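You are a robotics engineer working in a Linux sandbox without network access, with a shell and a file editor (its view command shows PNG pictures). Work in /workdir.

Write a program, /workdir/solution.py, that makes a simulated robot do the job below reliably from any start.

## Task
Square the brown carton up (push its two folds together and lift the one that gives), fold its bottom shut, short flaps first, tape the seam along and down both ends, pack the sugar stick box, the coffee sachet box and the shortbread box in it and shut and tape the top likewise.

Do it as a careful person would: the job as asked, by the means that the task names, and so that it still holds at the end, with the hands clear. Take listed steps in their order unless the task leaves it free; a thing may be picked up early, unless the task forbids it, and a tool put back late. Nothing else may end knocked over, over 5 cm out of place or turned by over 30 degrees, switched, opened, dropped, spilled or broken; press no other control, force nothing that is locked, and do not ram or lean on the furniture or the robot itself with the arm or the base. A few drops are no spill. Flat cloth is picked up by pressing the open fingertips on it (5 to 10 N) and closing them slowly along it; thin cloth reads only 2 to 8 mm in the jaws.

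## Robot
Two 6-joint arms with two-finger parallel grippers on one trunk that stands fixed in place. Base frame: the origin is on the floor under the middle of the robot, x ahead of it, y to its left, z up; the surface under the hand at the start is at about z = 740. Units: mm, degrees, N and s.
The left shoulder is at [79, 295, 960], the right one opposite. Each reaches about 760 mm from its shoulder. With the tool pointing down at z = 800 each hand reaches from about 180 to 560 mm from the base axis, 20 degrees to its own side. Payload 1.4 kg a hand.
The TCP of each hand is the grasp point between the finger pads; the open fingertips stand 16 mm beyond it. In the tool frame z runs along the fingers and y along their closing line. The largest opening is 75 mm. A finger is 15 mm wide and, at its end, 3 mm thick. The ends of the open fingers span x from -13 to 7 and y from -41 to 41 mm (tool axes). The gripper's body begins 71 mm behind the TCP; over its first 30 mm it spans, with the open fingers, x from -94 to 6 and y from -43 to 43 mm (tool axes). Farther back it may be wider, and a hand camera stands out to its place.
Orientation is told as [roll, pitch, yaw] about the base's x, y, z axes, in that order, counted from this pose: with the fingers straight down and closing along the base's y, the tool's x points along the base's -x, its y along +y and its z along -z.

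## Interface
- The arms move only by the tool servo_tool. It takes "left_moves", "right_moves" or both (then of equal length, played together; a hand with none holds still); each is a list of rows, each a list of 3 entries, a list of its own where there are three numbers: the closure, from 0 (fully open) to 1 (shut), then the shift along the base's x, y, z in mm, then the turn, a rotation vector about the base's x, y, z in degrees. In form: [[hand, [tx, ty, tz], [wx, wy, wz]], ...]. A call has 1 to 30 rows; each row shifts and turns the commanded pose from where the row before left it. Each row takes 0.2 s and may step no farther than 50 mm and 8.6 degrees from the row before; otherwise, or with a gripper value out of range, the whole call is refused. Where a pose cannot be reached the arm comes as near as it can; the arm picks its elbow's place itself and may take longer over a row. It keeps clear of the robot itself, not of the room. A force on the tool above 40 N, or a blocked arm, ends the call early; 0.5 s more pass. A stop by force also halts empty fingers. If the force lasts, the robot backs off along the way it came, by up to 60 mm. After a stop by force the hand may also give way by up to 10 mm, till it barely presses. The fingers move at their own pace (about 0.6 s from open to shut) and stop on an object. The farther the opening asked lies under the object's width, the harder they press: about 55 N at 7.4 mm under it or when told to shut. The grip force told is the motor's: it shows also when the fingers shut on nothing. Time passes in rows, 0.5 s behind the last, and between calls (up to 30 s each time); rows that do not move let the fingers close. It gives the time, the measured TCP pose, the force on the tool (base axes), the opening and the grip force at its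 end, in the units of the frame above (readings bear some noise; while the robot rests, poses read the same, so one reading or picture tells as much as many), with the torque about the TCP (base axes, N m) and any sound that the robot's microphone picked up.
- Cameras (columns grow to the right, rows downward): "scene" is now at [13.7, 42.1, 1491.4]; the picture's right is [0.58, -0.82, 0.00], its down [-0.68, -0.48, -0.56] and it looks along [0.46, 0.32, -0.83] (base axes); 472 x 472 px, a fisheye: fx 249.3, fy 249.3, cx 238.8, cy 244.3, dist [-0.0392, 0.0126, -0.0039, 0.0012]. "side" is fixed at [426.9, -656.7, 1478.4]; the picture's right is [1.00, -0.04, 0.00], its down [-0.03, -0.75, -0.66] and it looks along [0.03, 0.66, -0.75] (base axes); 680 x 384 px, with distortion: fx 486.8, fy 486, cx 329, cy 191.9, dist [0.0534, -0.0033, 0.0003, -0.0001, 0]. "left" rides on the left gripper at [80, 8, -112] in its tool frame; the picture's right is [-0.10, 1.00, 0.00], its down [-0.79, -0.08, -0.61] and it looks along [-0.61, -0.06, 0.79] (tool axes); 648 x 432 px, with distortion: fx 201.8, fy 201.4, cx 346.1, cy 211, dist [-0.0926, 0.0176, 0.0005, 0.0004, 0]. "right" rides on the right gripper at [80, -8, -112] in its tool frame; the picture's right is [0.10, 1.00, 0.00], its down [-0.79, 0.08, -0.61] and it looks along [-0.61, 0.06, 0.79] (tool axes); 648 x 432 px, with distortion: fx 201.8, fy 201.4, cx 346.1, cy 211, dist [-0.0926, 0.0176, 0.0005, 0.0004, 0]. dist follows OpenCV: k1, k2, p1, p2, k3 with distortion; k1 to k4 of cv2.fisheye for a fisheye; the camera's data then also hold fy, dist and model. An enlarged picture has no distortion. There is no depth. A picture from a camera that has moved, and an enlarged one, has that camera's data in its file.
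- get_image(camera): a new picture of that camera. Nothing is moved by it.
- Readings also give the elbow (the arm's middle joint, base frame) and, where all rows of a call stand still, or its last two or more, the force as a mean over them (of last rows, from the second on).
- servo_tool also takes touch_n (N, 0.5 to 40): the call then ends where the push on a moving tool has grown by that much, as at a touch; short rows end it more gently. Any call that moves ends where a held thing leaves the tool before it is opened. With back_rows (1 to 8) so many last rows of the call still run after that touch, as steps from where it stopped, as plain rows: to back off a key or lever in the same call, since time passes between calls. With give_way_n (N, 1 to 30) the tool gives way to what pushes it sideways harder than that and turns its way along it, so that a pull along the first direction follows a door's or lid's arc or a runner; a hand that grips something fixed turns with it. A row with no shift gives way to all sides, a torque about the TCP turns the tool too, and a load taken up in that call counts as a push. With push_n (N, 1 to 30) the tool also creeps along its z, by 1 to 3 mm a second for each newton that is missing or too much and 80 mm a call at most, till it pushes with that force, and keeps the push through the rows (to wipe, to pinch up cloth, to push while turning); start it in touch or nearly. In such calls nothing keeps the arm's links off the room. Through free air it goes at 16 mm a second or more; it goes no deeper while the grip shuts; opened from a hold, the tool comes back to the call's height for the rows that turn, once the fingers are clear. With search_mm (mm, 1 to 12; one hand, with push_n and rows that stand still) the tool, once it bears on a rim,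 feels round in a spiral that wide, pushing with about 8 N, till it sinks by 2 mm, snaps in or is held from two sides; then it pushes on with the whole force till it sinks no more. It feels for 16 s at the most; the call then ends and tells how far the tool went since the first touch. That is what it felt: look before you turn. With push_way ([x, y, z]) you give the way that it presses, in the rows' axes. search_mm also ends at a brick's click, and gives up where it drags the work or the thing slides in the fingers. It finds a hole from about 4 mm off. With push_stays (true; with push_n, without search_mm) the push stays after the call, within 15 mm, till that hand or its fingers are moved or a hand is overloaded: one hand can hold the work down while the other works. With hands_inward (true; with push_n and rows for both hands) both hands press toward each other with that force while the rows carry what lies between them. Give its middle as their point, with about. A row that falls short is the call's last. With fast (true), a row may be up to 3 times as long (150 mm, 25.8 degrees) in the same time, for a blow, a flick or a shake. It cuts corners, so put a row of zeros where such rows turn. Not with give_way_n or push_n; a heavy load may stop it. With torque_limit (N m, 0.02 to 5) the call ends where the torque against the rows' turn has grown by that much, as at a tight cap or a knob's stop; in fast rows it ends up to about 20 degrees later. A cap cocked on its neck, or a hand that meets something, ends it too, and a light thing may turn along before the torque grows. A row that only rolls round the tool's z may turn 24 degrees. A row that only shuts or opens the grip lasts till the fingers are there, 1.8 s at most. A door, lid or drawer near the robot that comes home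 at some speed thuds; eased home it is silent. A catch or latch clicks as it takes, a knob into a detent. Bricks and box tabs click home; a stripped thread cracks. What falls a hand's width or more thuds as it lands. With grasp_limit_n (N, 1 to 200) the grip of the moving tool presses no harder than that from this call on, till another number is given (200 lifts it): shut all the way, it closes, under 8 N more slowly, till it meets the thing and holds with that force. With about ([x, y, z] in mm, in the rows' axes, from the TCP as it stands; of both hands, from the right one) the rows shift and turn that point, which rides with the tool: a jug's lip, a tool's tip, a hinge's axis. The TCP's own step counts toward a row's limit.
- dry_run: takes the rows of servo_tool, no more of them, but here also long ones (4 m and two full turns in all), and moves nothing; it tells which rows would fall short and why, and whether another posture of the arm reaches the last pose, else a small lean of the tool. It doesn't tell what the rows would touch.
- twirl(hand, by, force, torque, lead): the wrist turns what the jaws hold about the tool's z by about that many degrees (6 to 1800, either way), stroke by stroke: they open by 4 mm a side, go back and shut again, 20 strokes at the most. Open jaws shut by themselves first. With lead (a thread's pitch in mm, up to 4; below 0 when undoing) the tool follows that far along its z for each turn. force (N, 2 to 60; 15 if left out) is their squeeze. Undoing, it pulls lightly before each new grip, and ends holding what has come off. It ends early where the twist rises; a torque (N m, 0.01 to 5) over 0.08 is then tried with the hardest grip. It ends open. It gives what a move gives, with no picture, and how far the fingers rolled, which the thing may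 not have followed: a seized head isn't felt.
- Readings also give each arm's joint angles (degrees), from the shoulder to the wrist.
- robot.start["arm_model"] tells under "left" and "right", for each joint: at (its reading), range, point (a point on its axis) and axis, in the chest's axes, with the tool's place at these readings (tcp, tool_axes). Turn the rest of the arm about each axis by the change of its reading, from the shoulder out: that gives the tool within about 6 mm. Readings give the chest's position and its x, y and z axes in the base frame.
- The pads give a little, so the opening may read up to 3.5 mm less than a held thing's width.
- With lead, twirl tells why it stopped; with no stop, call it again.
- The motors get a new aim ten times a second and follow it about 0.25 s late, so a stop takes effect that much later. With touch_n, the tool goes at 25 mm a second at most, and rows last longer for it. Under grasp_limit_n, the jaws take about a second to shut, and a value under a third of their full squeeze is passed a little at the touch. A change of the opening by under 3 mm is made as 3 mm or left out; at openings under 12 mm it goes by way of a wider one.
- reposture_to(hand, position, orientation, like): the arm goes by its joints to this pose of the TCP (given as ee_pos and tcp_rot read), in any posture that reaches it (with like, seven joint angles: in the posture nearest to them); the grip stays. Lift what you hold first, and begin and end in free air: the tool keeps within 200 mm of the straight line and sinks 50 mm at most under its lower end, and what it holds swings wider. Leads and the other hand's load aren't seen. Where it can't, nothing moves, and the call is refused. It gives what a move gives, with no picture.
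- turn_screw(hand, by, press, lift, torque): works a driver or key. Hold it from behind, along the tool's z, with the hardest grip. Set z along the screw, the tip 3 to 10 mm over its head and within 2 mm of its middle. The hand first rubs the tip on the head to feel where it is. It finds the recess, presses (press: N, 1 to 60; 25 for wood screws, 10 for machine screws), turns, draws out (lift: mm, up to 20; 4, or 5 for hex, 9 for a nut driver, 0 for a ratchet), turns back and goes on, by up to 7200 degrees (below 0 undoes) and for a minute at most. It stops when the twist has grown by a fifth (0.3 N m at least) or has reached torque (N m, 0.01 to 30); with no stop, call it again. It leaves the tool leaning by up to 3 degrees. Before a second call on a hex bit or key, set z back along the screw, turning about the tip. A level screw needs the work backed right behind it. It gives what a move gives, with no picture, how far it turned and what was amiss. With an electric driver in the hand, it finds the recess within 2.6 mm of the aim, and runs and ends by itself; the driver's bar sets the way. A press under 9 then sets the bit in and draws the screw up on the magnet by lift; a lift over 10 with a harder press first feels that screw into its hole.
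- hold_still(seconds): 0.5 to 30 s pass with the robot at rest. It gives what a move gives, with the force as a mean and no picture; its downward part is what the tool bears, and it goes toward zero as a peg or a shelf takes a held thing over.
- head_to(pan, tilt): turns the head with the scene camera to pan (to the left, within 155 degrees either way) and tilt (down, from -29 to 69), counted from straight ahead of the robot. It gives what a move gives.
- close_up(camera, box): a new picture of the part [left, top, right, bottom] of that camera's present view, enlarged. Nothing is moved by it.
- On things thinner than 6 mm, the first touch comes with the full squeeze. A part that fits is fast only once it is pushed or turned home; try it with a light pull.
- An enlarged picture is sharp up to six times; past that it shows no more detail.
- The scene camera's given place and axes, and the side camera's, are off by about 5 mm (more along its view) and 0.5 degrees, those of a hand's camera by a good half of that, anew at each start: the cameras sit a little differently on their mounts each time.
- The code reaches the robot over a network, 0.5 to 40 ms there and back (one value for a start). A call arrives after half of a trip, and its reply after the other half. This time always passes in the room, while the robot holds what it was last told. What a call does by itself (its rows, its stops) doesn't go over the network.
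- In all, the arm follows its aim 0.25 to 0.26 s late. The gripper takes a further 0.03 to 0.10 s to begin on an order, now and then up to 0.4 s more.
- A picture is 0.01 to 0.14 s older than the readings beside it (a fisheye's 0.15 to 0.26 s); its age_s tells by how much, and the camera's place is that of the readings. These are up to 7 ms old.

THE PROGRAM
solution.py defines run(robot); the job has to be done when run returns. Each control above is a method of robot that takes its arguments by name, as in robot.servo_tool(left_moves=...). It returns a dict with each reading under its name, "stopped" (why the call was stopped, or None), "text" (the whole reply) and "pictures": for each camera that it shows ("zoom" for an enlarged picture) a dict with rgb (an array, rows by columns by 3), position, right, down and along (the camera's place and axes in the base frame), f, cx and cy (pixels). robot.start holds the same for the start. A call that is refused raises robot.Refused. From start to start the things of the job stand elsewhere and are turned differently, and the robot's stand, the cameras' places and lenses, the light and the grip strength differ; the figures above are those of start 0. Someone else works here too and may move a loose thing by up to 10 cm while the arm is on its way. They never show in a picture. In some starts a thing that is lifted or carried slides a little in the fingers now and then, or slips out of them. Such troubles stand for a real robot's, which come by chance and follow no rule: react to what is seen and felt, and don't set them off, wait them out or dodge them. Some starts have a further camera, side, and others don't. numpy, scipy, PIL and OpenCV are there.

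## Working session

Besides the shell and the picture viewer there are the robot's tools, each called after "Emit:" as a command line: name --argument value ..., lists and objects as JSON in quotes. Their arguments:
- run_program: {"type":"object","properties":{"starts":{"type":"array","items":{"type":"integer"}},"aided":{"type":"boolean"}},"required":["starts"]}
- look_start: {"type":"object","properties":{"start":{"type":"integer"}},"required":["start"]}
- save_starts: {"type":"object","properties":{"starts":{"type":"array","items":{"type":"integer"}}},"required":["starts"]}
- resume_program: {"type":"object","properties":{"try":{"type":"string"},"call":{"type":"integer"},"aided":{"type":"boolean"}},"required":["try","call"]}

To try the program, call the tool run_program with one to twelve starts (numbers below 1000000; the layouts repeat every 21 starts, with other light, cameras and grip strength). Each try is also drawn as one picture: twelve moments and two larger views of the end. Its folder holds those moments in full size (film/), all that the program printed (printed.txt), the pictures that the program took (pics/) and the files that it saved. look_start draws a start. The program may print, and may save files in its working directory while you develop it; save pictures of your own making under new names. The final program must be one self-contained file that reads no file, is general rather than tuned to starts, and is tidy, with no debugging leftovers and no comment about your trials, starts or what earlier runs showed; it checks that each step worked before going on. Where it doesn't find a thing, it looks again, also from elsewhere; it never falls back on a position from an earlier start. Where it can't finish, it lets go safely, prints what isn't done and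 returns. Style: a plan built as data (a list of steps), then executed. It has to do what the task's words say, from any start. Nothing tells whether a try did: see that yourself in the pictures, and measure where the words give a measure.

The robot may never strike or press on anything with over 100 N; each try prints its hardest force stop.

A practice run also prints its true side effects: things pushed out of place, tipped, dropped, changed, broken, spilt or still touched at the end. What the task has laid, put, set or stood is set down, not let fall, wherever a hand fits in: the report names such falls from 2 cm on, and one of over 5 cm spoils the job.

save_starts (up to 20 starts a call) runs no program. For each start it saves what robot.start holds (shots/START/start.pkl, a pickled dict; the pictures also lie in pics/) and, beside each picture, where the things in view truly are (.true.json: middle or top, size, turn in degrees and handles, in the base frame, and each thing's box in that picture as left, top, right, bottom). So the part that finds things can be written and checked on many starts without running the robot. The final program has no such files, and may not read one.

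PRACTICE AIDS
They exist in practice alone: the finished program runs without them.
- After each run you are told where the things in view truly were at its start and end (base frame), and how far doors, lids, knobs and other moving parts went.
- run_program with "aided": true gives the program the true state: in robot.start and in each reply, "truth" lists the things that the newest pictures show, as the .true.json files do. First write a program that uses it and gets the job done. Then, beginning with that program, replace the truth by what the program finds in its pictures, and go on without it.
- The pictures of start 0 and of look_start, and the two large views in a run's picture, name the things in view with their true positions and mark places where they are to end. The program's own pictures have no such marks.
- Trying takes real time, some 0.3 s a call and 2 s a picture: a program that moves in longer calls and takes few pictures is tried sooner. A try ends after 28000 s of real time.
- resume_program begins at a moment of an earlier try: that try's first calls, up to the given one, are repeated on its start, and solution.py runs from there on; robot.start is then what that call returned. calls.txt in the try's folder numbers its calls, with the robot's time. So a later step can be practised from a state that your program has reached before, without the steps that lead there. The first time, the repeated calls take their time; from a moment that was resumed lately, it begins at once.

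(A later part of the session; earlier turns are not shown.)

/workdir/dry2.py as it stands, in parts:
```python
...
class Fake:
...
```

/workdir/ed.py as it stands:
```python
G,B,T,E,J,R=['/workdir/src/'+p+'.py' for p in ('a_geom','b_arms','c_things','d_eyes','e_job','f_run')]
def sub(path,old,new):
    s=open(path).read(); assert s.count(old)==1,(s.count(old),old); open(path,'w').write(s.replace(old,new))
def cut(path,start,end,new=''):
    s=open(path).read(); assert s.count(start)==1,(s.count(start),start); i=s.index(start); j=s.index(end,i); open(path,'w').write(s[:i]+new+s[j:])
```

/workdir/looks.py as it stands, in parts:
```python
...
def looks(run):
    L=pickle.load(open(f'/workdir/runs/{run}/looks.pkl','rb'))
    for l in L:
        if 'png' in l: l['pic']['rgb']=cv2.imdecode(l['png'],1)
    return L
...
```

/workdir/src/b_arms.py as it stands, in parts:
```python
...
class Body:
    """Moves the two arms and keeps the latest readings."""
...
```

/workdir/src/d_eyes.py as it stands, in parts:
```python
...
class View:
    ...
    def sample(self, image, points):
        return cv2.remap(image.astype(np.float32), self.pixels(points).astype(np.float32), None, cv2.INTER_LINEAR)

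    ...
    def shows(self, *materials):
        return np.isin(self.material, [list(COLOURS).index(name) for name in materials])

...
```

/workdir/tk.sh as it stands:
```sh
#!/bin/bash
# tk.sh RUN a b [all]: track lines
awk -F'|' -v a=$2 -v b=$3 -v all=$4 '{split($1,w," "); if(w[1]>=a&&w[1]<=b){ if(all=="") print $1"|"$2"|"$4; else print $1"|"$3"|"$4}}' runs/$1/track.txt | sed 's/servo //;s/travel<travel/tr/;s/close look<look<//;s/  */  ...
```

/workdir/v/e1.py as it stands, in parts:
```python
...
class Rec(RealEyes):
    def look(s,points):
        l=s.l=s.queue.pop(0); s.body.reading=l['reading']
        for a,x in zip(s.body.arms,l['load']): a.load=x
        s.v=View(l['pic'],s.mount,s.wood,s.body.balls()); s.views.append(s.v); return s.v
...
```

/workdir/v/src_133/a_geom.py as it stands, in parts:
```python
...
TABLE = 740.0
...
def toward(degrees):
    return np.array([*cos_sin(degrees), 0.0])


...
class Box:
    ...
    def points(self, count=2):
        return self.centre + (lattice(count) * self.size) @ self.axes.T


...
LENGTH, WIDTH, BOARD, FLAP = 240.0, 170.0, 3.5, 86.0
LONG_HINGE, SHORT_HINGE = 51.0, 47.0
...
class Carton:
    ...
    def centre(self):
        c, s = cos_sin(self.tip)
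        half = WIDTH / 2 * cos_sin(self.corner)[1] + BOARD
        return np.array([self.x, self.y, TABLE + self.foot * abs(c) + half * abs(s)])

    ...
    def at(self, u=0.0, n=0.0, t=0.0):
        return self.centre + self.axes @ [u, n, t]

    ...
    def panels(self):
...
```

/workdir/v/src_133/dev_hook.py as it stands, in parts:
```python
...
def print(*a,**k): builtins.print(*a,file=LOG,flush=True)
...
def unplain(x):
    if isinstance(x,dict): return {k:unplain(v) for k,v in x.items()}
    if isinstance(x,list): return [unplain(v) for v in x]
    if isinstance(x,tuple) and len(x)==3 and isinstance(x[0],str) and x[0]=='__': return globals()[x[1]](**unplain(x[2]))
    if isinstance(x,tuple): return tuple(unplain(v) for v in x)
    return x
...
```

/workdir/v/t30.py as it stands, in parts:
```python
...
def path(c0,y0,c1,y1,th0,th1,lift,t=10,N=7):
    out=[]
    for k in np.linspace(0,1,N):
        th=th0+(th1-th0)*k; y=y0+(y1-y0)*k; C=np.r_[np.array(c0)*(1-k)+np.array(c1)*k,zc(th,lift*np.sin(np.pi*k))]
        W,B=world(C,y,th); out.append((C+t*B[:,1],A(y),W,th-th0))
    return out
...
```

Emit:
run_program --starts '[38,32,37,28]' --aided true

```text
start 38: the program ran to its end; ended at 891 s after 430 calls; force stops 0; side effects: none; picture: runs/138_start38/film.png
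truly, at the start (base frame, mm): brown carton middle [336.0, -73.0, 742.0], turned -89.0 degrees; sugar stick box middle [271.0, 160.0, 758.0], turned -99.0 degrees; brown carton inside top [291.0, -74.0, 828.0], turned -89.0 degrees; coffee sachet box middle [377.0, 213.0, 760.0], turned 115.0 degrees; shortbread box middle [530.0, 179.0, 757.0], turned -92.0 degrees; brown carton front bottom flap middle [242.0, -75.0, 742.0], turned to 0.0 degrees (shut 90.0, open 0.0); brown carton left wall middle [335.0, -38.0, 749.0], turned to 2.0 degrees (shut 90.0, open 0.0); brown carton left bottom flap middle [245.0, -40.0, 749.0], turned to 0.0 degrees (shut 90.0, open 0.0); brown carton back wall middle [338.0, -243.0, 752.0], turned to 178.0 degrees (shut 90.0, open 0.0); brown carton back bottom flap middle [245.0, -245.0, 752.0], turned to 0.0 degrees (shut 90.0, open 0.0); brown carton front top flap middle [429.0, -72.0, 742.0], turned to 0.0 degrees (shut 90.0, open 0.0); brown carton left top flap middle [425.0, -37.0, 749.0], turned to 0.0 degrees (shut 90.0, open 0.0); brown carton back top flap middle [432.0, -242.0, 752.0], turned to 0.0 degrees (shut 90.0, open 0.0); leaflet middle [652.0, -211.0, 873.0], turned -96.0 degrees
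truly, at the end (base frame, mm): brown carton middle [434.0, -100.0, 915.0], turned -63.0 degrees; sugar stick box middle [271.0, 160.0, 758.0], turned -99.0 degrees; brown carton inside top [474.0, -80.0, 829.0], turned -63.0 degrees; coffee sachet box middle [377.0, 214.0, 760.0], turned 116.0 degrees; shortbread box middle [531.0, 181.0, 757.0], turned -91.0 degrees; red tape gun middle [388.0, -491.0, 769.0], turned 45.0 degrees; brown carton right top flap middle [410.0, -251.0, 829.0], turned to -0.0 degrees (shut 90.0, open 0.0); brown carton front top flap middle [351.0, -143.0, 916.0], turned to -0.8 degrees (shut 90.0, open 0.0); brown carton right wall middle [490.0, -210.0, 829.0], turned to 89.0 degrees (shut 90.0, open 0.0)
truly, parts that move: brown carton front bottom flap turns from 90 (shut) to 0 (open) degrees: 0 at the start, -0.7 to 90.3 on the way, 90.1 at the end; brown carton left wall turns from 90 (shut) to 0 (open) degrees: 2 at the start, 2 to 135 on the way, 89 at the end; brown carton left bottom flap turns from 90 (shut) to 0 (open) degrees: 0 at the start, 0 to 143.5 on the way, 89.8 at the end; brown carton back wall turns from 90 (shut) to 0 (open) degrees: 178 at the start, 45 to 178 on the way, 91 at the end; brown carton back bottom flap turns from 90 (shut) to 0 (open) degrees: 0 at the start, -3.5 to 90.3 on the way, 90 at the end; brown carton front top flap turns from 90 (shut) to 0 (open) degrees: 0 at the start, -0.8 to 3.6 on the way, -0.8 at the end; brown carton left top flap turns from 90 (shut) to 0 (open) degrees: 0 at the start, -1.3 to 0.1 on the way, -1.3 at the end; brown carton back top flap turns from 90 (shut) to 0 (open) degrees: 0 at the start, -0.2 to 1 on the way, 0.7 at the end
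5 troubles | Not done: stand the carton top up, pack the sugar  | stops 25

start 32: the program ran to its end; ended at 1327 s after 648 calls; force stops 0; side effects: none; picture: runs/138_start32/film.png
truly, at the start (base frame, mm): brown carton middle [366.0, -137.0, 742.0], turned -88.0 degrees; sugar stick box middle [342.0, 131.0, 758.0], turned -89.0 degrees; brown carton inside top [321.0, -139.0, 828.0], turned -88.0 degrees; coffee sachet box middle [489.0, 90.0, 760.0], turned -80.0 degrees; shortbread box middle [533.0, 239.0, 757.0], turned -163.0 degrees; brown carton back wall middle [373.0, -306.0, 752.0], turned to 178.0 degrees (shut 90.0, open 0.0); brown carton back bottom flap middle [279.0, -310.0, 752.0], turned to 0.0 degrees (shut 90.0, open 0.0); brown carton right wall middle [374.0, -342.0, 745.0], turned to 2.0 degrees (shut 90.0, open 0.0); brown carton back top flap middle [467.0, -303.0, 752.0], turned to 0.0 degrees (shut 90.0, open 0.0); brown carton left wall middle [364.0, -102.0, 749.0], turned to 2.0 degrees (shut 90.0, open 0.0); brown carton front bottom flap middle [272.0, -141.0, 742.0], turned to 0.0 degrees (shut 90.0, open 0.0); brown carton right bottom flap middle [284.0, -345.0, 745.0], turned to -0.0 degrees (shut 90.0, open 0.0); brown carton front top flap middle [459.0, -133.0, 742.0], turned to 0.0 degrees (shut 90.0, open 0.0); brown carton left bottom flap middle [274.0, -106.0, 749.0], turned to 0.0 degrees (shut 90.0, open 0.0); brown carton right top flap middle [464.0, -338.0, 745.0], turned to -0.0 degrees (shut 90.0, open 0.0); brown carton left top flap middle [454.0, -98.0, 749.0], turned to 0.0 degrees (shut 90.0, open 0.0)
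truly, at the end (base frame, mm): brown carton middle [491.0, -14.0, 792.0], turned -35.0 degrees; sugar stick box middle [501.0, -82.0, 765.0], turned -35.0 degrees; brown carton inside top [442.0, -85.0, 748.0], turned -35.0 degrees; coffee sachet box middle [460.0, -146.0, 767.0], turned -35.0 degrees; shortbread box middle [465.0, -147.0, 804.0], turned 146.0 degrees; red tape gun middle [543.0, -498.0, 769.0], turned 7.0 degrees; brown carton back wall middle [397.0, -160.0, 792.0], turned to 92.1 degrees (shut 90.0, open 0.0)
truly, parts that move: brown carton back wall turns from 90 (shut) to 0 (open) degrees: 178 at the start, 45 to 178 on the way, 92.1 at the end; brown carton back bottom flap turns from 90 (shut) to 0 (open) degrees: 0 at the start, -3 to 90.3 on the way, 90 at the end; brown carton right wall turns from 90 (shut) to 0 (open) degrees: 2 at the start, 2 to 135 on the way, 87.9 at the end; brown carton back top flap turns from 90 (shut) to 0 (open) degrees: 0 at the start, -1.1 to 90.3 on the way, 90.1 at the end; brown carton left wall turns from 90 (shut) to 0 (open) degrees: 2 at the start, 2 to 135 on the way, 87.9 at the end; brown carton front bottom flap turns from 90 (shut) to 0 (open) degrees: 0 at the start, -0.5 to 90.3 on the way, 90 at the end; brown carton right bottom flap turns from 90 (shut) to 0 (open) degrees: -0 at the start, -0.9 to 93.6 on the way, 89.7 at the end; brown carton front top flap turns from 90 (shut) to 0 (open) degrees: 0 at the start, -2.1 to 90.3 on the way, 90.3 at the end
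1 troubles | The carton is packed and taped. | stops 0

start 37: the program ran to its end; ended at 896 s after 456 calls; force stops 0; side effects: none; picture: runs/138_start37/film.png
truly, at the start (base frame, mm): brown carton middle [457.0, -147.0, 742.0], turned -82.0 degrees; sugar stick box middle [340.0, 111.0, 758.0], turned -135.0 degrees; brown carton inside top [413.0, -153.0, 828.0], turned -82.0 degrees; coffee sachet box middle [509.0, 90.0, 760.0], turned -84.0 degrees; shortbread box middle [620.0, 212.0, 757.0], turned 19.0 degrees; brown carton front bottom flap middle [364.0, -160.0, 742.0], turned to 0.0 degrees (shut 90.0, open 0.0); brown carton left bottom flap middle [363.0, -125.0, 749.0], turned to 0.0 degrees (shut 90.0, open 0.0); brown carton left wall middle [452.0, -112.0, 749.0], turned to 2.0 degrees (shut 90.0, open 0.0); brown carton back bottom flap middle [388.0, -329.0, 752.0], turned to 0.0 degrees (shut 90.0, open 0.0); brown carton back wall middle [481.0, -315.0, 752.0], turned to 178.0 degrees (shut 90.0, open 0.0); brown carton left top flap middle [541.0, -100.0, 749.0], turned to 0.0 degrees (shut 90.0, open 0.0); brown carton front top flap middle [550.0, -134.0, 742.0], turned to 0.0 degrees (shut 90.0, open 0.0); brown carton back top flap middle [574.0, -302.0, 752.0], turned to 0.0 degrees (shut 90.0, open 0.0); leaflet middle [756.0, -85.0, 873.0], turned -87.0 degrees
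truly, at the end (base frame, mm): brown carton middle [448.0, 206.0, 792.0], turned -45.0 degrees; sugar stick box middle [249.0, 213.0, 758.0], turned -133.0 degrees; brown carton inside top [387.0, 144.0, 748.0], turned -45.0 degrees; coffee sachet box middle [551.0, 148.0, 760.0], turned -46.0 degrees; shortbread box middle [623.0, 215.0, 757.0], turned 18.0 degrees; brown carton left top flap middle [302.0, 229.0, 882.0], turned to -1.4 degrees (shut 90.0, open 0.0); red tape gun middle [459.0, -431.0, 769.0], turned 55.0 degrees; brown carton left wall middle [303.0, 228.0, 792.0], turned to 87.7 degrees (shut 90.0, open 0.0); brown carton front top flap middle [449.0, 206.0, 886.0], turned to -1.0 degrees (shut 90.0, open 0.0); brown carton left bottom flap middle [335.0, 199.0, 746.0], turned to 89.8 degrees (shut 90.0, open 0.0); brown carton front bottom flap middle [418.0, 175.0, 742.0], turned to 90.1 degrees (shut 90.0, open 0.0); brown carton back top flap middle [330.0, 78.0, 886.0], turned to 0.0 degrees (shut 90.0, open 0.0)
truly, parts that move: brown carton front bottom flap turns from 90 (shut) to 0 (open) degrees: 0 at the start, -0.2 to 90.3 on the way, 90.1 at the end; brown carton left bottom flap turns from 90 (shut) to 0 (open) degrees: 0 at the start, 0 to 149.9 on the way, 89.8 at the end; brown carton left wall turns from 90 (shut) to 0 (open) degrees: 2 at the start, 2 to 135 on the way, 87.7 at the end; brown carton back bottom flap turns from 90 (shut) to 0 (open) degrees: 0 at the start, -3.2 to 90.3 on the way, 90 at the end; brown carton back wall turns from 90 (shut) to 0 (open) degrees: 178 at the start, 45 to 178 on the way, 92.3 at the end; brown carton left top flap turns from 90 (shut) to 0 (open) degrees: 0 at the start, -4.2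 to 11.7 on the way, -1.4 at the end; brown carton front top flap turns from 90 (shut) to 0 (open) degrees: 0 at the start, -2.6 to 3.1 on the way, -1 at the end; brown carton back top flap turns from 90 (shut) to 0 (open) degrees: 0 at the start, -0.9 to 4.9 on the way, 0 at the end
6 troubles | Not done: tip the carton over, stand the carton to | stops 20

start 28: the program ran to its end; ended at 1259 s after 604 calls; force stops 0; side effects: none; picture: runs/138_start28/film.png
truly, at the start (base frame, mm): brown carton middle [467.0, -54.0, 742.0], turned -89.0 degrees; sugar stick box middle [324.0, 317.0, 758.0], turned -13.0 degrees; brown carton inside top [422.0, -55.0, 828.0], turned -89.0 degrees; coffee sachet box middle [484.0, 146.0, 760.0], turned -59.0 degrees; shortbread box middle [641.0, 289.0, 757.0], turned -82.0 degrees; brown carton front bottom flap middle [373.0, -56.0, 742.0], turned to 0.0 degrees (shut 90.0, open 0.0); brown carton left bottom flap middle [376.0, -20.0, 749.0], turned to 0.0 degrees (shut 90.0, open 0.0); brown carton back bottom flap middle [376.0, -225.0, 752.0], turned to 0.0 degrees (shut 90.0, open 0.0); brown carton right bottom flap middle [381.0, -261.0, 745.0], turned to -0.0 degrees (shut 90.0, open 0.0); brown carton left wall middle [466.0, -19.0, 749.0], turned to 2.0 degrees (shut 90.0, open 0.0); brown carton back wall middle [470.0, -224.0, 752.0], turned to 178.0 degrees (shut 90.0, open 0.0); brown carton right wall middle [470.0, -259.0, 745.0], turned to 2.0 degrees (shut 90.0, open 0.0); brown carton front top flap middle [561.0, -52.0, 742.0], turned to 0.0 degrees (shut 90.0, open 0.0); brown carton left top flap middle [556.0, -17.0, 749.0], turned to 0.0 degrees (shut 90.0, open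 0.0); brown carton back top flap middle [564.0, -222.0, 752.0], turned to 0.0 degrees (shut 90.0, open 0.0); brown carton right top flap middle [560.0, -257.0, 745.0], turned to -0.0 degrees (shut 90.0, open 0.0)
truly, at the end (base frame, mm): brown carton middle [492.0, -11.0, 792.0], turned -35.0 degrees; sugar stick box middle [508.0, -80.0, 765.0], turned -34.0 degrees; brown carton inside top [442.0, -82.0, 748.0], turned -35.0 degrees; coffee sachet box middle [466.0, -144.0, 767.0], turned -35.0 degrees; shortbread box middle [469.0, -140.0, 804.0], turned -34.0 degrees; red tape gun middle [581.0, -508.0, 769.0], turned -3.0 degrees; brown carton back wall middle [397.0, -156.0, 792.0], turned to 91.8 degrees (shut 90.0, open 0.0)
truly, parts that move: brown carton front bottom flap turns from 90 (shut) to 0 (open) degrees: 0 at the start, -0.5 to 90.3 on the way, 90 at the end; brown carton left bottom flap turns from 90 (shut) to 0 (open) degrees: 0 at the start, 0 to 141.7 on the way, 89.7 at the end; brown carton back bottom flap turns from 90 (shut) to 0 (open) degrees: 0 at the start, -3 to 90.3 on the way, 90 at the end; brown carton right bottom flap turns from 90 (shut) to 0 (open) degrees: -0 at the start, -0 to 95.2 on the way, 89.7 at the end; brown carton left wall turns from 90 (shut) to 0 (open) degrees: 2 at the start, 2 to 135 on the way, 88.2 at the end; brown carton back wall turns from 90 (shut) to 0 (open) degrees: 178 at the start, 45 to 178 on the way, 91.8 at the end; brown carton right wall turns from 90 (shut) to 0 (open) degrees: 2 at the start, 2 to 135 on the way, 88.2 at the end; brown carton front top flap turns from 90 (shut) to 0 (open) degrees: 0 at the start, -2.7 to 90.3 on the way, 90.2 at the end
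0 troubles | The carton is packed and taped. | stops 0
```

```bash
cd /workdir; cat sm.sh; ./sm.sh 138 | cut -c1-220
```

```text
#!/bin/bash
# sm.sh PREFIX : only the unusual lines of the logs
for d in $(ls -d runs/${1}*); do echo "== $d"; grep -E "FAILED|!!|  stop|moved|NOT SEEN|Error|line |Not done|packed and|tape the|tint|  hand |calibrate \[" $d/log.txt | grep -v "^Could\|(448,-95) yaw -45 l86 r86 f90 b90 -> (4[67].,-[78].)" | cut -c1-150 | sed 's/  */ /g;s/\. / /g;s/\.\]/]/g;s/\[ /[/g;s/; the commanded.*//;s/l90 r90 f90 b90/shut/g' | awk '/tint/{m=99;for(i=2;i<=NF;i++){g=$i;gsub(/[^0-9-]/,"",g);if(g+0<m)m=g+0}; printf " tintmin %d\n",m;next}/ hand (left|right)/{m=0;split($0,p,"[");n=split(p[3],q," ");for(i=1;i<=n;i++)if(q[i]+0>m)m=q[i]+0; print " hand",$2,$3,$4,"max",m;next}/tape the (top|bottom):.*rr/{n=gsub(/r/,"r",$0); print $1,$2,$3,$6,$7,$9,n"r",gsub(/snap/,"")"snap";next}{print}' | awk '/^ (hand|tintmin|see [0-9]* calibrate)/{printf "%s;",$0;next}{print}'; done
== runs/138_start28
 see 9 calibrate [2.7 1.7 6.7] [0.0, 0.79, 0.08]; hand left 12 0.89 max 13; hand right 12 0.66 max 13; see 127 goods sho moved [-85.1 28.3]
14 #323 t=650 bottom: (448,-88) -33 21r 1snap
 tintmin 15; tintmin 16;28 #582 t=1207 top: (444,-84) -35 21r 2snap
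 tintmin 13; tintmin 15;The carton is packed and taped.
== runs/138_start32
 see 9 calibrate [-1.7 1.7 11.3] [0.01, -0.09, 0.26]; hand left 12 0.87 max 47; hand right 12 0.91 max 6;14 #325 t=647 bottom: (438,-94) -37 20r 1snap
 tintmin 15; tintmin 16; see 379 goods sug moved [27.6 -19.3]
FAILED pack the sugar stick box: the sugar stick box is out of reach | 395 (442,-46) yaw -42 
 see 417 goods sug moved [-38.6 7.1]
28 #626 t=1276 top: (444,-87) -35 21r 2snap
 tintmin 12; tintmin 15;The carton is packed and taped.
== runs/138_start37
 see 9 calibrate [-1 -0.2 3.2] [0.09, 0.05, 0.17]; hand left 12 0.88 max 24; hand right 12 0.94 max 7;14 #321 t=629 bottom: (432,-92) -38 19r 1snap
 tintmin 15; tintmin 16; see 357 carton moved (426,-62) yaw -42 -> (445,-22) yaw -42 tip 90 
FAILED stand the carton top up: the carton does not stand | 357 (414,-54) yaw -42 
 see 366 carton moved (445,-22) yaw -42 tip 90 -> (412,-53) yaw -43 shut
 see 378 carton moved (466,-77) yaw -50 tip 90 -> (385,143) yaw -45 shut
 stop 381 a pose was out of reach
 stop 382 a pose was out of reach
 !! 382 ['approach:1200', 'lay_down:1643'] a pose was out of reach
FAILED tip the carton over: a pose was out of reach | 382 (389,142) yaw -45 tip 180 dz -85 shut
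 stop 388 a pose was out of reach
 stop 389 a pose was out of reach
 !! 389 ['let_go:1220', 'run1:2209'] a pose was out of reach
 stop 397 a pose was out of reach
 stop 398 a pose was out of reach
 !! 398 ['approach:1200', 'lay_down:1643'] a pose was out of reach
FAILED tip the carton over: a pose was out of reach | 398 (389,142) yaw -45 tip 180 dz -85 shut
 stop 404 a pose was out of reach
 stop 405 a pose was out of reach
 !! 405 ['let_go:1220', 'run1:2209'] a pose was out of reach
 stop 412 a pose was out of reach
 stop 413 a pose was out of reach
 !! 413 ['approach:1200', 'lay_down:1643'] a pose was out of reach
FAILED tip the carton over: a pose was out of reach | 413 (389,142) yaw -45 tip 180 dz -85 shut
 stop 419 a pose was out of reach
 stop 420 a pose was out of reach
 !! 420 ['let_go:1220', 'run1:2209'] a pose was out of reach
 stop 428 a pose was out of reach
 stop 429 a pose was out of reach
 !! 429 ['approach:1200', 'lay_down:1643'] a pose was out of reach
FAILED tip the carton over: a pose was out of reach | 429 (389,142) yaw -45 tip 180 dz -85 shut
 stop 435 a pose was out of reach
 stop 436 a pose was out of reach
 !! 436 ['let_go:1220', 'run1:2209'] a pose was out of reach
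 stop 444 a pose was out of reach
 stop 445 a pose was out of reach
 !! 445 ['approach:1200', 'lay_down:1643'] a pose was out of reach
FAILED tip the carton over: a pose was out of reach | 445 (389,142) yaw -45 tip 180 dz -85 shut
 stop 451 a pose was out of reach
 stop 452 a pose was out of reach
 !! 452 ['let_go:1220', 'run1:2209'] a pose was out of reach
Not done: tip the carton over, stand the carton top up, pack the sugar stick box, pack the coffee sachet box, pack the shortbread box, lay the tape gu
== runs/138_start38
 see 9 calibrate [0.2 -1.6 -2 ] [0.04, 0.05, -0.1]; hand left 12 0.95 max 7; hand right 11 0.94 max 12;14 #295 t=592 bottom: (374,-164) -52 19r 1snap
 tintmin 13; tintmin 14; stop 323 a pose was out of reach
 stop 324 a pose was out of reach
 !! 324 ['approach:1200', 'take_handle:1678'] a pose was out of reach
FAILED stand the carton top up: a pose was out of reach | 324 (428,-102) yaw -59 tip 90 
 stop 330 a pose was out of reach
 stop 331 a pose was out of reach
 !! 331 ['let_go:1220', 'run1:2209'] a pose was out of reach
 stop 332 a pose was out of reach
 see 337 carton moved (429,-100) yaw -59 tip 90 -> (433,12) yaw -119 shut
 see 338 carton moved (433,12) yaw -119 shut -> (475,-9) yaw -118 tip 90 
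 see 348 carton moved (433,-99) yaw -64 tip 90 -> (400,-116) yaw -63 shut
 see 349 carton moved (400,-116) yaw -63 shut -> (443,-96) yaw -63 tip 90 
 stop 362 a pose was out of reach
 stop 363 a pose was out of reach
 !! 363 ['approach:1200', 'take_handle:1678'] a pose was out of reach
FAILED stand the carton top up: a pose was out of reach | 363 (435,-102) yaw -63 tip 90 
 stop 369 a pose was out of reach
 stop 370 a pose was out of reach
 !! 370 ['let_go:1220', 'run1:2209'] a pose was out of reach
 stop 371 a pose was out of reach
 stop 380 a pose was out of reach
 stop 381 a pose was out of reach
 !! 381 ['approach:1200', 'take_handle:1678'] a pose was out of reach
FAILED stand the carton top up: a pose was out of reach | 381 (435,-102) yaw -63 tip 90 
 stop 387 a pose was out of reach
 stop 388 a pose was out of reach
 !! 388 ['let_go:1220', 'run1:2209'] a pose was out of reach
 stop 389 a pose was out of reach
 stop 398 a pose was out of reach
 stop 399 a pose was out of reach
 !! 399 ['approach:1200', 'take_handle:1678'] a pose was out of reach
FAILED stand the carton top up: a pose was out of reach | 399 (435,-102) yaw -63 tip 90 
 stop 405 a pose was out of reach
 stop 406 a pose was out of reach
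 !! 406 ['let_go:1220', 'run1:2209'] a pose was out of reach
 stop 407 a pose was out of reach
 stop 416 a pose was out of reach
 stop 417 a pose was out of reach
 !! 417 ['approach:1200', 'take_handle:1678'] a pose was out of reach
FAILED stand the carton top up: a pose was out of reach | 417 (435,-102) yaw -63 tip 90 
 stop 423 a pose was out of reach
 stop 424 a pose was out of reach
 !! 424 ['let_go:1220', 'run1:2209'] a pose was out of reach
 stop 425 a pose was out of reach
Not done: stand the carton top up, pack the sugar stick box, pack the coffee sachet box, pack the shortbread box, lay the tape gun ready, fold the lef
```

```bash
cd /workdir/v; python3 e1.py 138_start37:357:366:378,138_start38:337:338:348 ev 2>&1 | cut -c1-200; cd ..; ./tk.sh 138_start38 318 338 | cut -c1-250
```

```text
== 138_start37
357 carton (445,-22) yaw -42 tip 90 true (466,-34) yaw -42 tip 45 dz -73  0.5s
366 carton (412,-53) yaw -43 l90 r90 f90 b90 true (466,-34) yaw -42 tip 45 dz -73  0.7s
378 carton (385,143) yaw -45 l90 r90 f90 b90 true (403,43) yaw -42  0.7s
== 138_start38
337 carton (433,12) yaw -119 l90 r90 f90 b90 true (460,-61) yaw -52 tip -179 dz 101  0.7s
338 carton (475,-9) yaw -118 tip 90 true (460,-61) yaw -52 dz 18 l90 r90 f90 b90 0.5s
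348 carton (400,-116) yaw -63 l90 r90 f90 b90 true (458,-54) yaw -119 tip 90  0.7s
318 tr<park | (428,-102) yaw -59 tip 90 | l[260,523,979]75 r[267,-521,978]74
319 carton | (428,-102) yaw -59 tip 90 ? | l[260,523,979]75 r[267,-521,978]74
320 carton | (428,-102) yaw -59 tip 90 ? | l[260,523,979]75 r[267,-521,978]74
321 carton | (428,-102) yaw -59 tip 90 ? | l[260,523,979]75 r[267,-521,978]74
322 tr<approach | (428,-102) yaw -59 tip 90 ? | l[440,14,1181]75 r[267,-521,977]74
323 tr<approach | (428,-102) yaw -59 tip 90 | l[238,-114,929]75 r[267,-521,977]74 left hand out of reach, approached as far as the arm can: row 21 (row 21: the arm would meet the robot's body; short b
324 tr<approach | (428,-102) yaw -59 tip 90 | l[238,-114,929]75 r[267,-521,977]74 left hand out of reach, approached as far as the arm can: row 1 (row 1: the arm would meet the robot's body; short by 
325 get_i post_mortem | (428,-102) yaw -59 tip 90 | l[238,-114,929]75 r[267,-521,977]74
326 close post_mortem | (428,-102) yaw -59 tip 90 | l[238,-114,929]75 r[267,-521,977]74
327 get_i post_mortem | (428,-102) yaw -59 tip 90 | l[238,-114,929]75 r[267,-521,977]74
328 close post_mortem | (428,-102) yaw -59 tip 90 | l[238,-114,929]75 r[267,-521,977]74
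329 let_go | (428,-102) yaw -59 tip 90 | l[238,-114,929]75 r[242,-509,1035]74
330 let_go | (428,-102) yaw -59 tip 90 | l[235,-111,928]75 r[242,-509,1035]74 left hand out of reach, approached as far as the arm can: row 2 (row 2: the arm would meet the robot's body; short by 13.0
331 let_go | (428,-102) yaw -59 tip 90 | l[236,-111,928]75 r[242,-509,1035]74 left hand out of reach, approached as far as the arm can: row 1 (row 1: the arm would meet the robot's body; short by 11.0
332 tr<park | (428,-102) yaw -59 tip 90 | l[224,-111,935]75 r[242,-509,1035]74 left hand out of reach, approached as far as the arm can: row 1 (row 1: the arm would meet the robot's body; short by 15.
333 tr<park | (476,-10) yaw -119 tip 90 | l[498,375,974]75 r[242,-509,1035]74
334 tr<park | (476,-10) yaw -119 tip 90 | l[258,519,980]75 r[242,-509,1035]74
335 repos stay<anchor<travel | (476,-10) yaw -119 tip 90 ? | l[259,520,980]75 r[242,-509,1035]74
336 tr<park | (476,-10) yaw -119 tip 90 ? | l[259,520,980]75 r[258,-521,980]74
337 carton | (476,-10) yaw -119 tip 90 ? | l[259,520,980]75 r[258,-521,980]74
338 carton | (476,-10) yaw -119 tip -90 l90 r90 f90 b90? | l[259,520,980]75 r[258,-521,980]74
```

View /workdir/v/a.png

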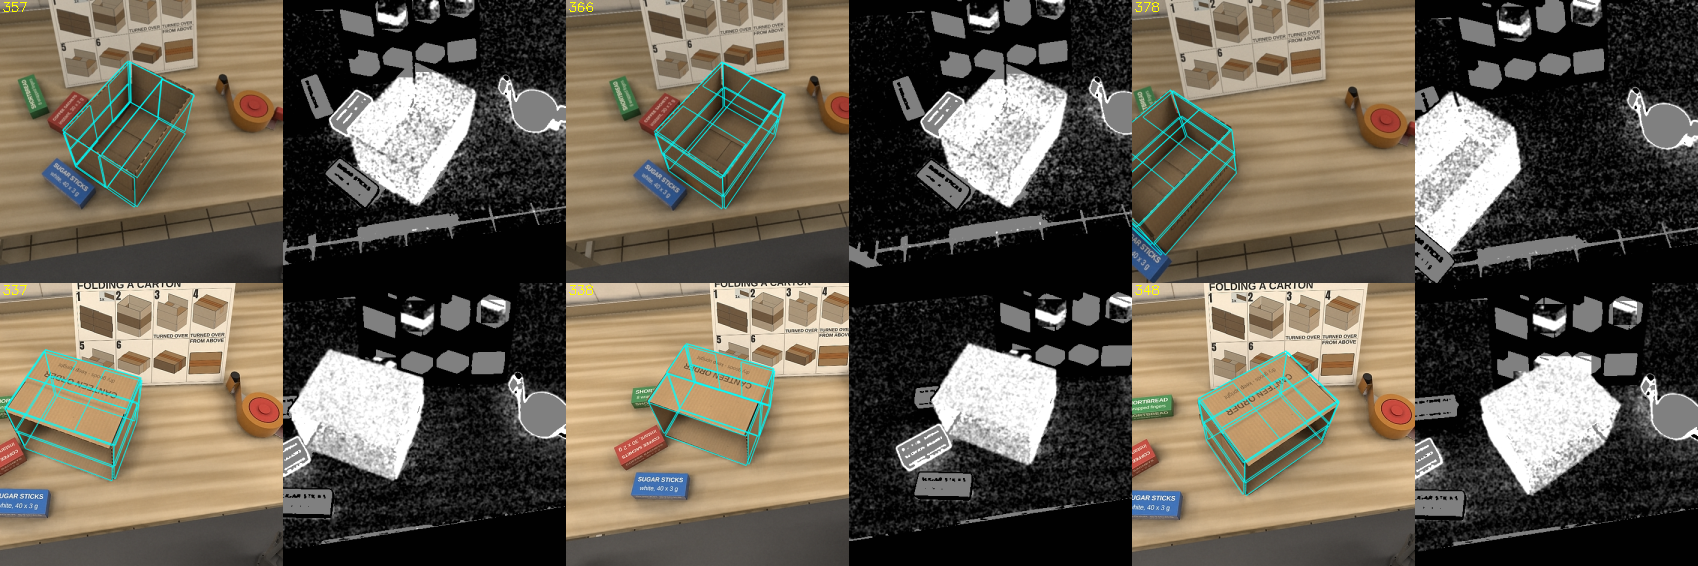

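```bash
cd /workdir/v; cat > k1.py <<'EOF'
from e1 import *
import glob,os,pickle
rows=[]
for r in sorted(glob.glob('/workdir/runs/1[23][0-9]_*')):
    name=os.path.basename(r)
    if int(name[:3])<125 or not os.path.exists(r+'/looks.pkl'): continue
    b=Body(Fake()); e=Rec(b)
    for l in looks(name):
        if l['kind']!='carton' or not l.get('result'): continue
        c=unplain(l['result'])
        if not ((c.floored and not any(c.flaps.values())) or (not c.floored and c.flaps['back']==90)): continue
        e.views=[]; e.queue=[l]; e.mount,e.wood=l['mount'],l['wood']; v=e.look(0)
        top=2*c.centre[2]-TABLE if not c.floored or c.tip else c.at(t=LONG_HINGE+FLAP)[2]
        top=max(p.points()[:,2].max() for p in c.panels()); mid=np.mean([np.min(np.concatenate([p.points() for p in c.panels()])@toward(c.yaw+90)),np.max(np.concatenate([p.points() for p in c.panels()])@toward(c.yaw+90))])
        o=c.centre*[1,1,0]+toward(c.yaw+90)*(mid-c.centre@toward(c.yaw+90))+top*Z
        P=np.array([[o+u*c.a+n*toward(c.yaw+90) for n in range(-65,66,5)] for u in range(-100,101,10)])
        hid=v.sample(v.hidden,P)>.1; Lg=v.sample(v.light,P)-v.wood[2]; T=v.sample(v.tone[...,0],P); card=v.sample(v.shows('card','wood','orange'),P)>.5
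        ok=~hid&card
        if ok.sum()<30: continue
        kind='up' if not c.floored else 'lying' if c.tip else 'open'
        tint=np.median(np.median(T[:,10:17],1)-np.median(T[:,[0,1,2,-3,-2,-1]],1))
        rows.append((kind,name,l['n'],hid.mean(),*np.percentile(Lg[ok],[15,50,85]),tint))
pickle.dump(rows,open('k1.pkl','wb'))
for k in ('up','lying','open'):
    for lo,hi in ((0,.02),(.02,1)):
        R=[x for x in rows if x[0]==k and lo<=x[3]<hi]; A=np.array([x[3:] for x in R])
        if not R: continue
        print(k,lo,len(R))
        for j,nm in enumerate(('hid','p15','p50','p85','tint')): 
            o=np.argsort(A[:,j]); print('   ',nm,np.percentile(A[:,j],[0,2,10,50,90,98,100]).round(2).tolist(),R[o[0]][1:3],R[o[-1]][1:3])
EOF
python3 k1.py
```

```text
up 0 148
    hid [0.0, 0.0, 0.0, 0.0, 0.01, 0.02, 0.02] ('127_start10', 295) ('127_start13', 275)
    p15 [-1.1, -0.99, -0.7, -0.26, -0.16, -0.13, -0.08] ('130_start17', 338) ('134_start27', 312)
    p50 [-0.67, -0.61, -0.27, -0.14, -0.05, -0.02, 0.03] ('138_start37', 371) ('134_start27', 310)
    p85 [-0.52, -0.47, -0.17, -0.1, -0.01, 0.02, 0.07] ('138_start37', 371) ('134_start27', 313)
    tint [-0.0, -0.0, -0.0, 0.19, 0.19, 0.19, 0.19] ('130_start16', 341) ('134_start27', 312)
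up 0.02 34
    hid [0.03, 0.03, 0.04, 0.51, 0.56, 0.58, 0.6] ('130_start17', 659) ('134_start23', 314)
    p15 [-0.77, -0.65, -0.55, -0.44, -0.36, -0.28, -0.18] ('130_start17', 286) ('130_start12', 331)
    p50 [-0.34, -0.34, -0.31, -0.26, -0.2, -0.11, -0.07] ('134_start23', 314) ('130_start12', 331)
    p85 [-0.25, -0.23, -0.21, -0.16, -0.06, -0.04, -0.02] ('138_start38', 260) ('130_start12', 331)
    tint [-0.1, -0.1, -0.09, -0.08, -0.0, 0.19, 0.19] ('130_start17', 373) ('130_start17', 571)
lying 0 136
    hid [0.0, 0.0, 0.0, 0.0, 0.0, 0.0, 0.0] ('127_start10', 309) ('138_start38', 414)
    p15 [-0.93, -0.26, -0.18, -0.16, -0.08, -0.0, 0.0] ('138_start37', 357) ('134_start27', 329)
    p50 [-0.61, -0.18, -0.12, -0.1, -0.02, 0.06, 0.07] ('138_start37', 357) ('134_start27', 325)
    p85 [-0.45, -0.14, -0.1, -0.08, 0.0, 0.08, 0.09] ('138_start37', 357) ('134_start27', 324)
    tint [-0.01, -0.01, -0.0, -0.0, -0.0, -0.0, 0.0] ('127_start11', 338) ('138_start37', 357)
lying 0.02 1
    hid [0.05, 0.05, 0.05, 0.05, 0.05, 0.05, 0.05] ('130_start12', 334) ('130_start12', 334)
    p15 [-0.26, -0.26, -0.26, -0.26, -0.26, -0.26, -0.26] ('130_start12', 334) ('130_start12', 334)
    p50 [-0.17, -0.17, -0.17, -0.17, -0.17, -0.17, -0.17] ('130_start12', 334) ('130_start12', 334)
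    p85 [-0.07, -0.07, -0.07, -0.07, -0.07, -0.07, -0.07] ('130_start12', 334) ('130_start12', 334)
    tint [-0.0, -0.0, -0.0, -0.0, -0.0, -0.0, -0.0] ('130_start12', 334) ('130_start12', 334)
open 0 261
    hid [0.0, 0.0, 0.0, 0.0, 0.0, 0.01, 0.02] ('134_start21', 414) ('133_start19', 442)
    p15 [-1.27, -1.16, -1.12, -1.04, -0.85, -0.8, -0.75] ('133_start19', 442) ('134_start27', 336)
    p50 [-0.79, -0.72, -0.69, -0.62, -0.53, -0.47, -0.44] ('134_start35', 1129) ('134_start27', 336)
    p85 [-0.6, -0.56, -0.54, -0.46, -0.36, -0.34, -0.3] ('134_start35', 1129) ('134_start27', 337)
    tint [-0.54, -0.47, -0.35, -0.09, 0.0, 0.03, 0.21] ('130_start15', 413) ('131_start12', 597)
open 0.02 38
    hid [0.02, 0.03, 0.03, 0.07, 0.1, 0.12, 0.13] ('133_start19', 436) ('134_start23', 458)
    p15 [-1.34, -1.34, -1.3, -1.25, -1.17, -1.13, -1.1] ('132_start12', 586) ('134_start27', 415)
    p50 [-0.8, -0.8, -0.79, -0.74, -0.67, -0.64, -0.57] ('133_start20', 444) ('134_start27', 415)
    p85 [-0.59, -0.58, -0.55, -0.49, -0.45, -0.42, -0.36] ('134_start35', 1124) ('134_start27', 415)
    tint [-0.21, -0.16, -0.06, -0.01, 0.0, 0.22, 0.22] ('134_start23', 463) ('131_start12', 628)
```

```bash
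cd /workdir; grep -n "def body" -A22 geo.py; sed -n '323p;324p;363p' runs/138_start38/track.txt | cut -c150-520; grep -n "^32[2-4] " runs/138_start38/calls.txt | cut -c1-300; ls runs/138_start38/pics | sed -n 1,200p | tr '\n' ' ' | cut -c1-1500
```

```text
38,-114,929]75 r[267,-521,977]74 left hand out of reach, approached as far as the arm can: row 21 (row 21: the arm would meet the robot's body; short by 11.0 mm and 1.0 degrees)
38,-114,929]75 r[267,-521,977]74 left hand out of reach, approached as far as the arm can: row 1 (row 1: the arm would meet the robot's body; short by 16.0 mm and 2.0 degrees)
44,-101,928]75 r[259,-521,976]75 left hand out of reach, approached as far as the arm can: row 1 (row 1: the arm would meet the robot's body; short by 14.0 mm and 2.0 degrees)
322:322 669.6 s servo_tool
323:323 674.4 s servo_tool
324:324 675.0 s servo_tool
000_left.json 000_left.png 000_right.json 000_right.png 000_scene.json 000_scene.png 000_side.json 000_side.png 008_scene.json 008_scene.png 009_zoom.json 009_zoom.png 010_zoom.json 010_zoom.png 011_zoom.json 011_zoom.png 012_zoom.json 012_zoom.png 013_zoom.json 013_zoom.png 014_zoom.json 014_zoom.png 015_zoom.json 015_zoom.png 016_zoom.json 016_zoom.png 017_zoom.json 017_zoom.png 018_zoom.json 018_zoom.png 022_left.json 022_left.png 025_left.json 025_left.png 029_left.json 029_left.png 032_left.json 032_left.png 036_left.json 036_left.png 039_left.json 039_left.png 043_left.json 043_left.png 047_left.json 047_left.png 050_left.json 050_left.png 054_left.json 054_left.png 058_left.json 058_left.png 061_left.json 061_left.png 064_zoom.json 064_zoom.png 065_zoom.json 065_zoom.png 066_zoom.json 066_zoom.png 067_zoom.json 067_zoom.png 069_zoom.json 069_zoom.png 070_zoom.json 070_zoom.png 073_right.json 073_right.png 077_right.json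 077_right.png 080_right.json 080_right.png 084_right.json 084_right.png 089_right.json 089_right.png 095_right.json 095_right.png 098_right.json 098_right.png 102_right.json 102_right.png 105_right.json 105_right.png 109_right.json 109_right.png 112_right.json 112_right.png 115_zoom.json 115_zoom.png 116_zoom.json 116_zoom.png 117_zoom.json 117_zoom.png 118_zoom.json 118_zoom.png 120_zoom.json 120_zoom.png 121_zoom.json 121_zoom.png 122_zoom.json 122_zoom.png 123_zoom.json 123_zoom.png 129_zoom.json 129_zoom.png 134_zoom.json 134_zoom.png 135_zoom.json 
```

```bash
cd /workdir; cat geo.py | head -50; ls runs/138_start38/pics | grep -E "_(scene|side).png" | tr '\n' ' '; python3 - <<'EOF'
from PIL import Image
import glob
fs=sorted(glob.glob('/workdir/runs/138_start38/pics/*_scene.png'))[2]; gs=sorted(glob.glob('/workdir/runs/138_start38/pics/*_side.png'))[1]
a=Image.open(fs).convert('RGB').resize((944,944)); b=Image.open(gs).convert('RGB').resize((1020,576))
W=Image.new('RGB',(1964,944)); W.paste(a,(0,0)); W.paste(b,(944,0)); W.save('/workdir/v/a.png')
EOF
```

```text
from kin import *
import cv2
def _seg(a,b,n): return np.linspace(a,b,n)
def hand(h,p,R,w=0.):
    """dict part -> points (base frame)"""
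    s=SGN[h]; P={}
    for nm,sg in (('f+',1),('f-',-1)):
        pts=[]
        for z in np.linspace(16,-65,15):
            k=(16-z)/81; x0,x1=-8-86*k,7-k; th=3+22*k
            for x in np.linspace(x0,x1,7): pts.append([x,sg*w/2,z])
            for x,tt in ((x0,3+6*k),(x1,3+6*k),(x0*.7+x1*.3,th),(x0*.3+x1*.7,th)): pts.append([x,sg*(w/2+tt),z])
        pts=np.array(pts); P[nm+'tip']=pts[pts[:,2]>9]; P[nm]=pts[pts[:,2]<=9]
    P['rail']=np.array([[x,y,z] for x in np.linspace(-94,6,6) for y in np.linspace(-43,43,5) for z in (-71,-101)])
    an=np.linspace(0,2*np.pi,12,endpoint=False)
    P['body']=np.array([[-44+30*np.cos(a),30*np.sin(a),z] for a in an for z in (-115,-135,-155)])
    P['cam']=np.r_[[[88+x,-8*s+y,-122+z] for x in (-13,13) for y in (-13,13) for z in (-13,13)],_seg([-14,0,-138],[75,-8*s,-125],6)]
    P={k:p+v@R.T for k,v in P.items()}
    if margin(h,p,R)>-15:
        sh,el,w5,W=fk(h,ik(h,p,R),True)[2]
        S=np.array([[x,y,z] for x in (-1,0,1) for y in (-1,0,1) for z in (-1,0,1) if x or y or z]); S=S/np.linalg.norm(S,axis=1)[:,None]
        P['wrist']=np.r_[W+42*S,w5+42*S,(W+w5)/2+42*S]; P['fore']=np.concatenate([w5+(el-w5)*k+35*S for k in (.2,.4,.6,.8,1)])
    return P
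def box(c,R,size): return (np.asarray(c,float),np.asarray(R,float),np.asarray(size,float)/2)
def carton(c,B,al=90,fl={}):
    """c: centre of front wall's outer face; B columns a,t,n (n from front wall into tube); fl: lb,rb,fb,bb,lt,.. degrees"""
    a,t,n=B.T; x=np.radians(al); d=a*np.cos(x)+n*np.sin(x); e=n*np.cos(x)-a*np.sin(x); o=c+n*3.5; out={}
    W={'f':(o,a,-n,240,51),'b':(o+170*d,a,n,240,51),'l':(o-120*a+85*d,d,e,170,47),'r':(o+120*a+85*d,d,-e,170,47)}
    for k,(m,u,nn,L,hh) in W.items():
        out[k+'W']=box(m+nn*1.75,np.c_[u,t,nn],(L,101 if hh>50 else 94,3.5))
        for q,sg in (('b',-1),('t',1)):
            f=np.radians(fl.get(k+q,0)); v=sg*t*np.cos(f)-nn*np.sin(f); w=nn*np.cos(f)+sg*t*np.sin(f)
            out[k+q]=box(m+sg*t*hh+v*43+w*1.75,np.c_[u,v,w],(L-6,86,3.5))
    return out
def sdist(P,bx):
    c,R,h=bx; d=abs((P-c)@R)-h
    return (np.linalg.norm(np.maximum(d,0),axis=1)+np.minimum(d.max(1),0)).min()
TABLE={'table':box([600,0,700],np.eye(3),(760,1600,80))}
def near(H,world,lim=8):
    out=[(round(sdist(P,bx)),k,n) for k,P in H.items() for n,bx in world.items()]
    return ' '.join(f'{k}/{n}:{d}' for d,k,n in sorted(out) if d<lim)
def handgap(A,Bb):
    from scipy.spatial import cKDTree
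    return cKDTree(np.concatenate(list(A.values()))).query(np.concatenate(list(Bb.values())))[0].min()
def check(tag,world,lim=8,**hs):
    Hs={h:hand(h,*v) for h,v in hs.items()}
    print(tag,*[f'| {h[0]} m{margin(h,*hs[h][:2]):.0f} b{body(h,*hs[h][:2]):.0f} '+near(H,{**TABLE,**world},lim) for h,H in Hs.items()],f'| gap {handgap(*Hs.values()):.0f}' if len(Hs)>1 else '')
    return Hs
def draw(frames,path='v/a.png',sc=.55):
    ims=[]
000_scene.png 000_side.png 008_scene.png 370_scene.png 372_side.png 411_scene.png 413_side.png 429_scene.png 431_side.png 447_scene.png 449_side.png 465_scene.png 467_side.png 
```

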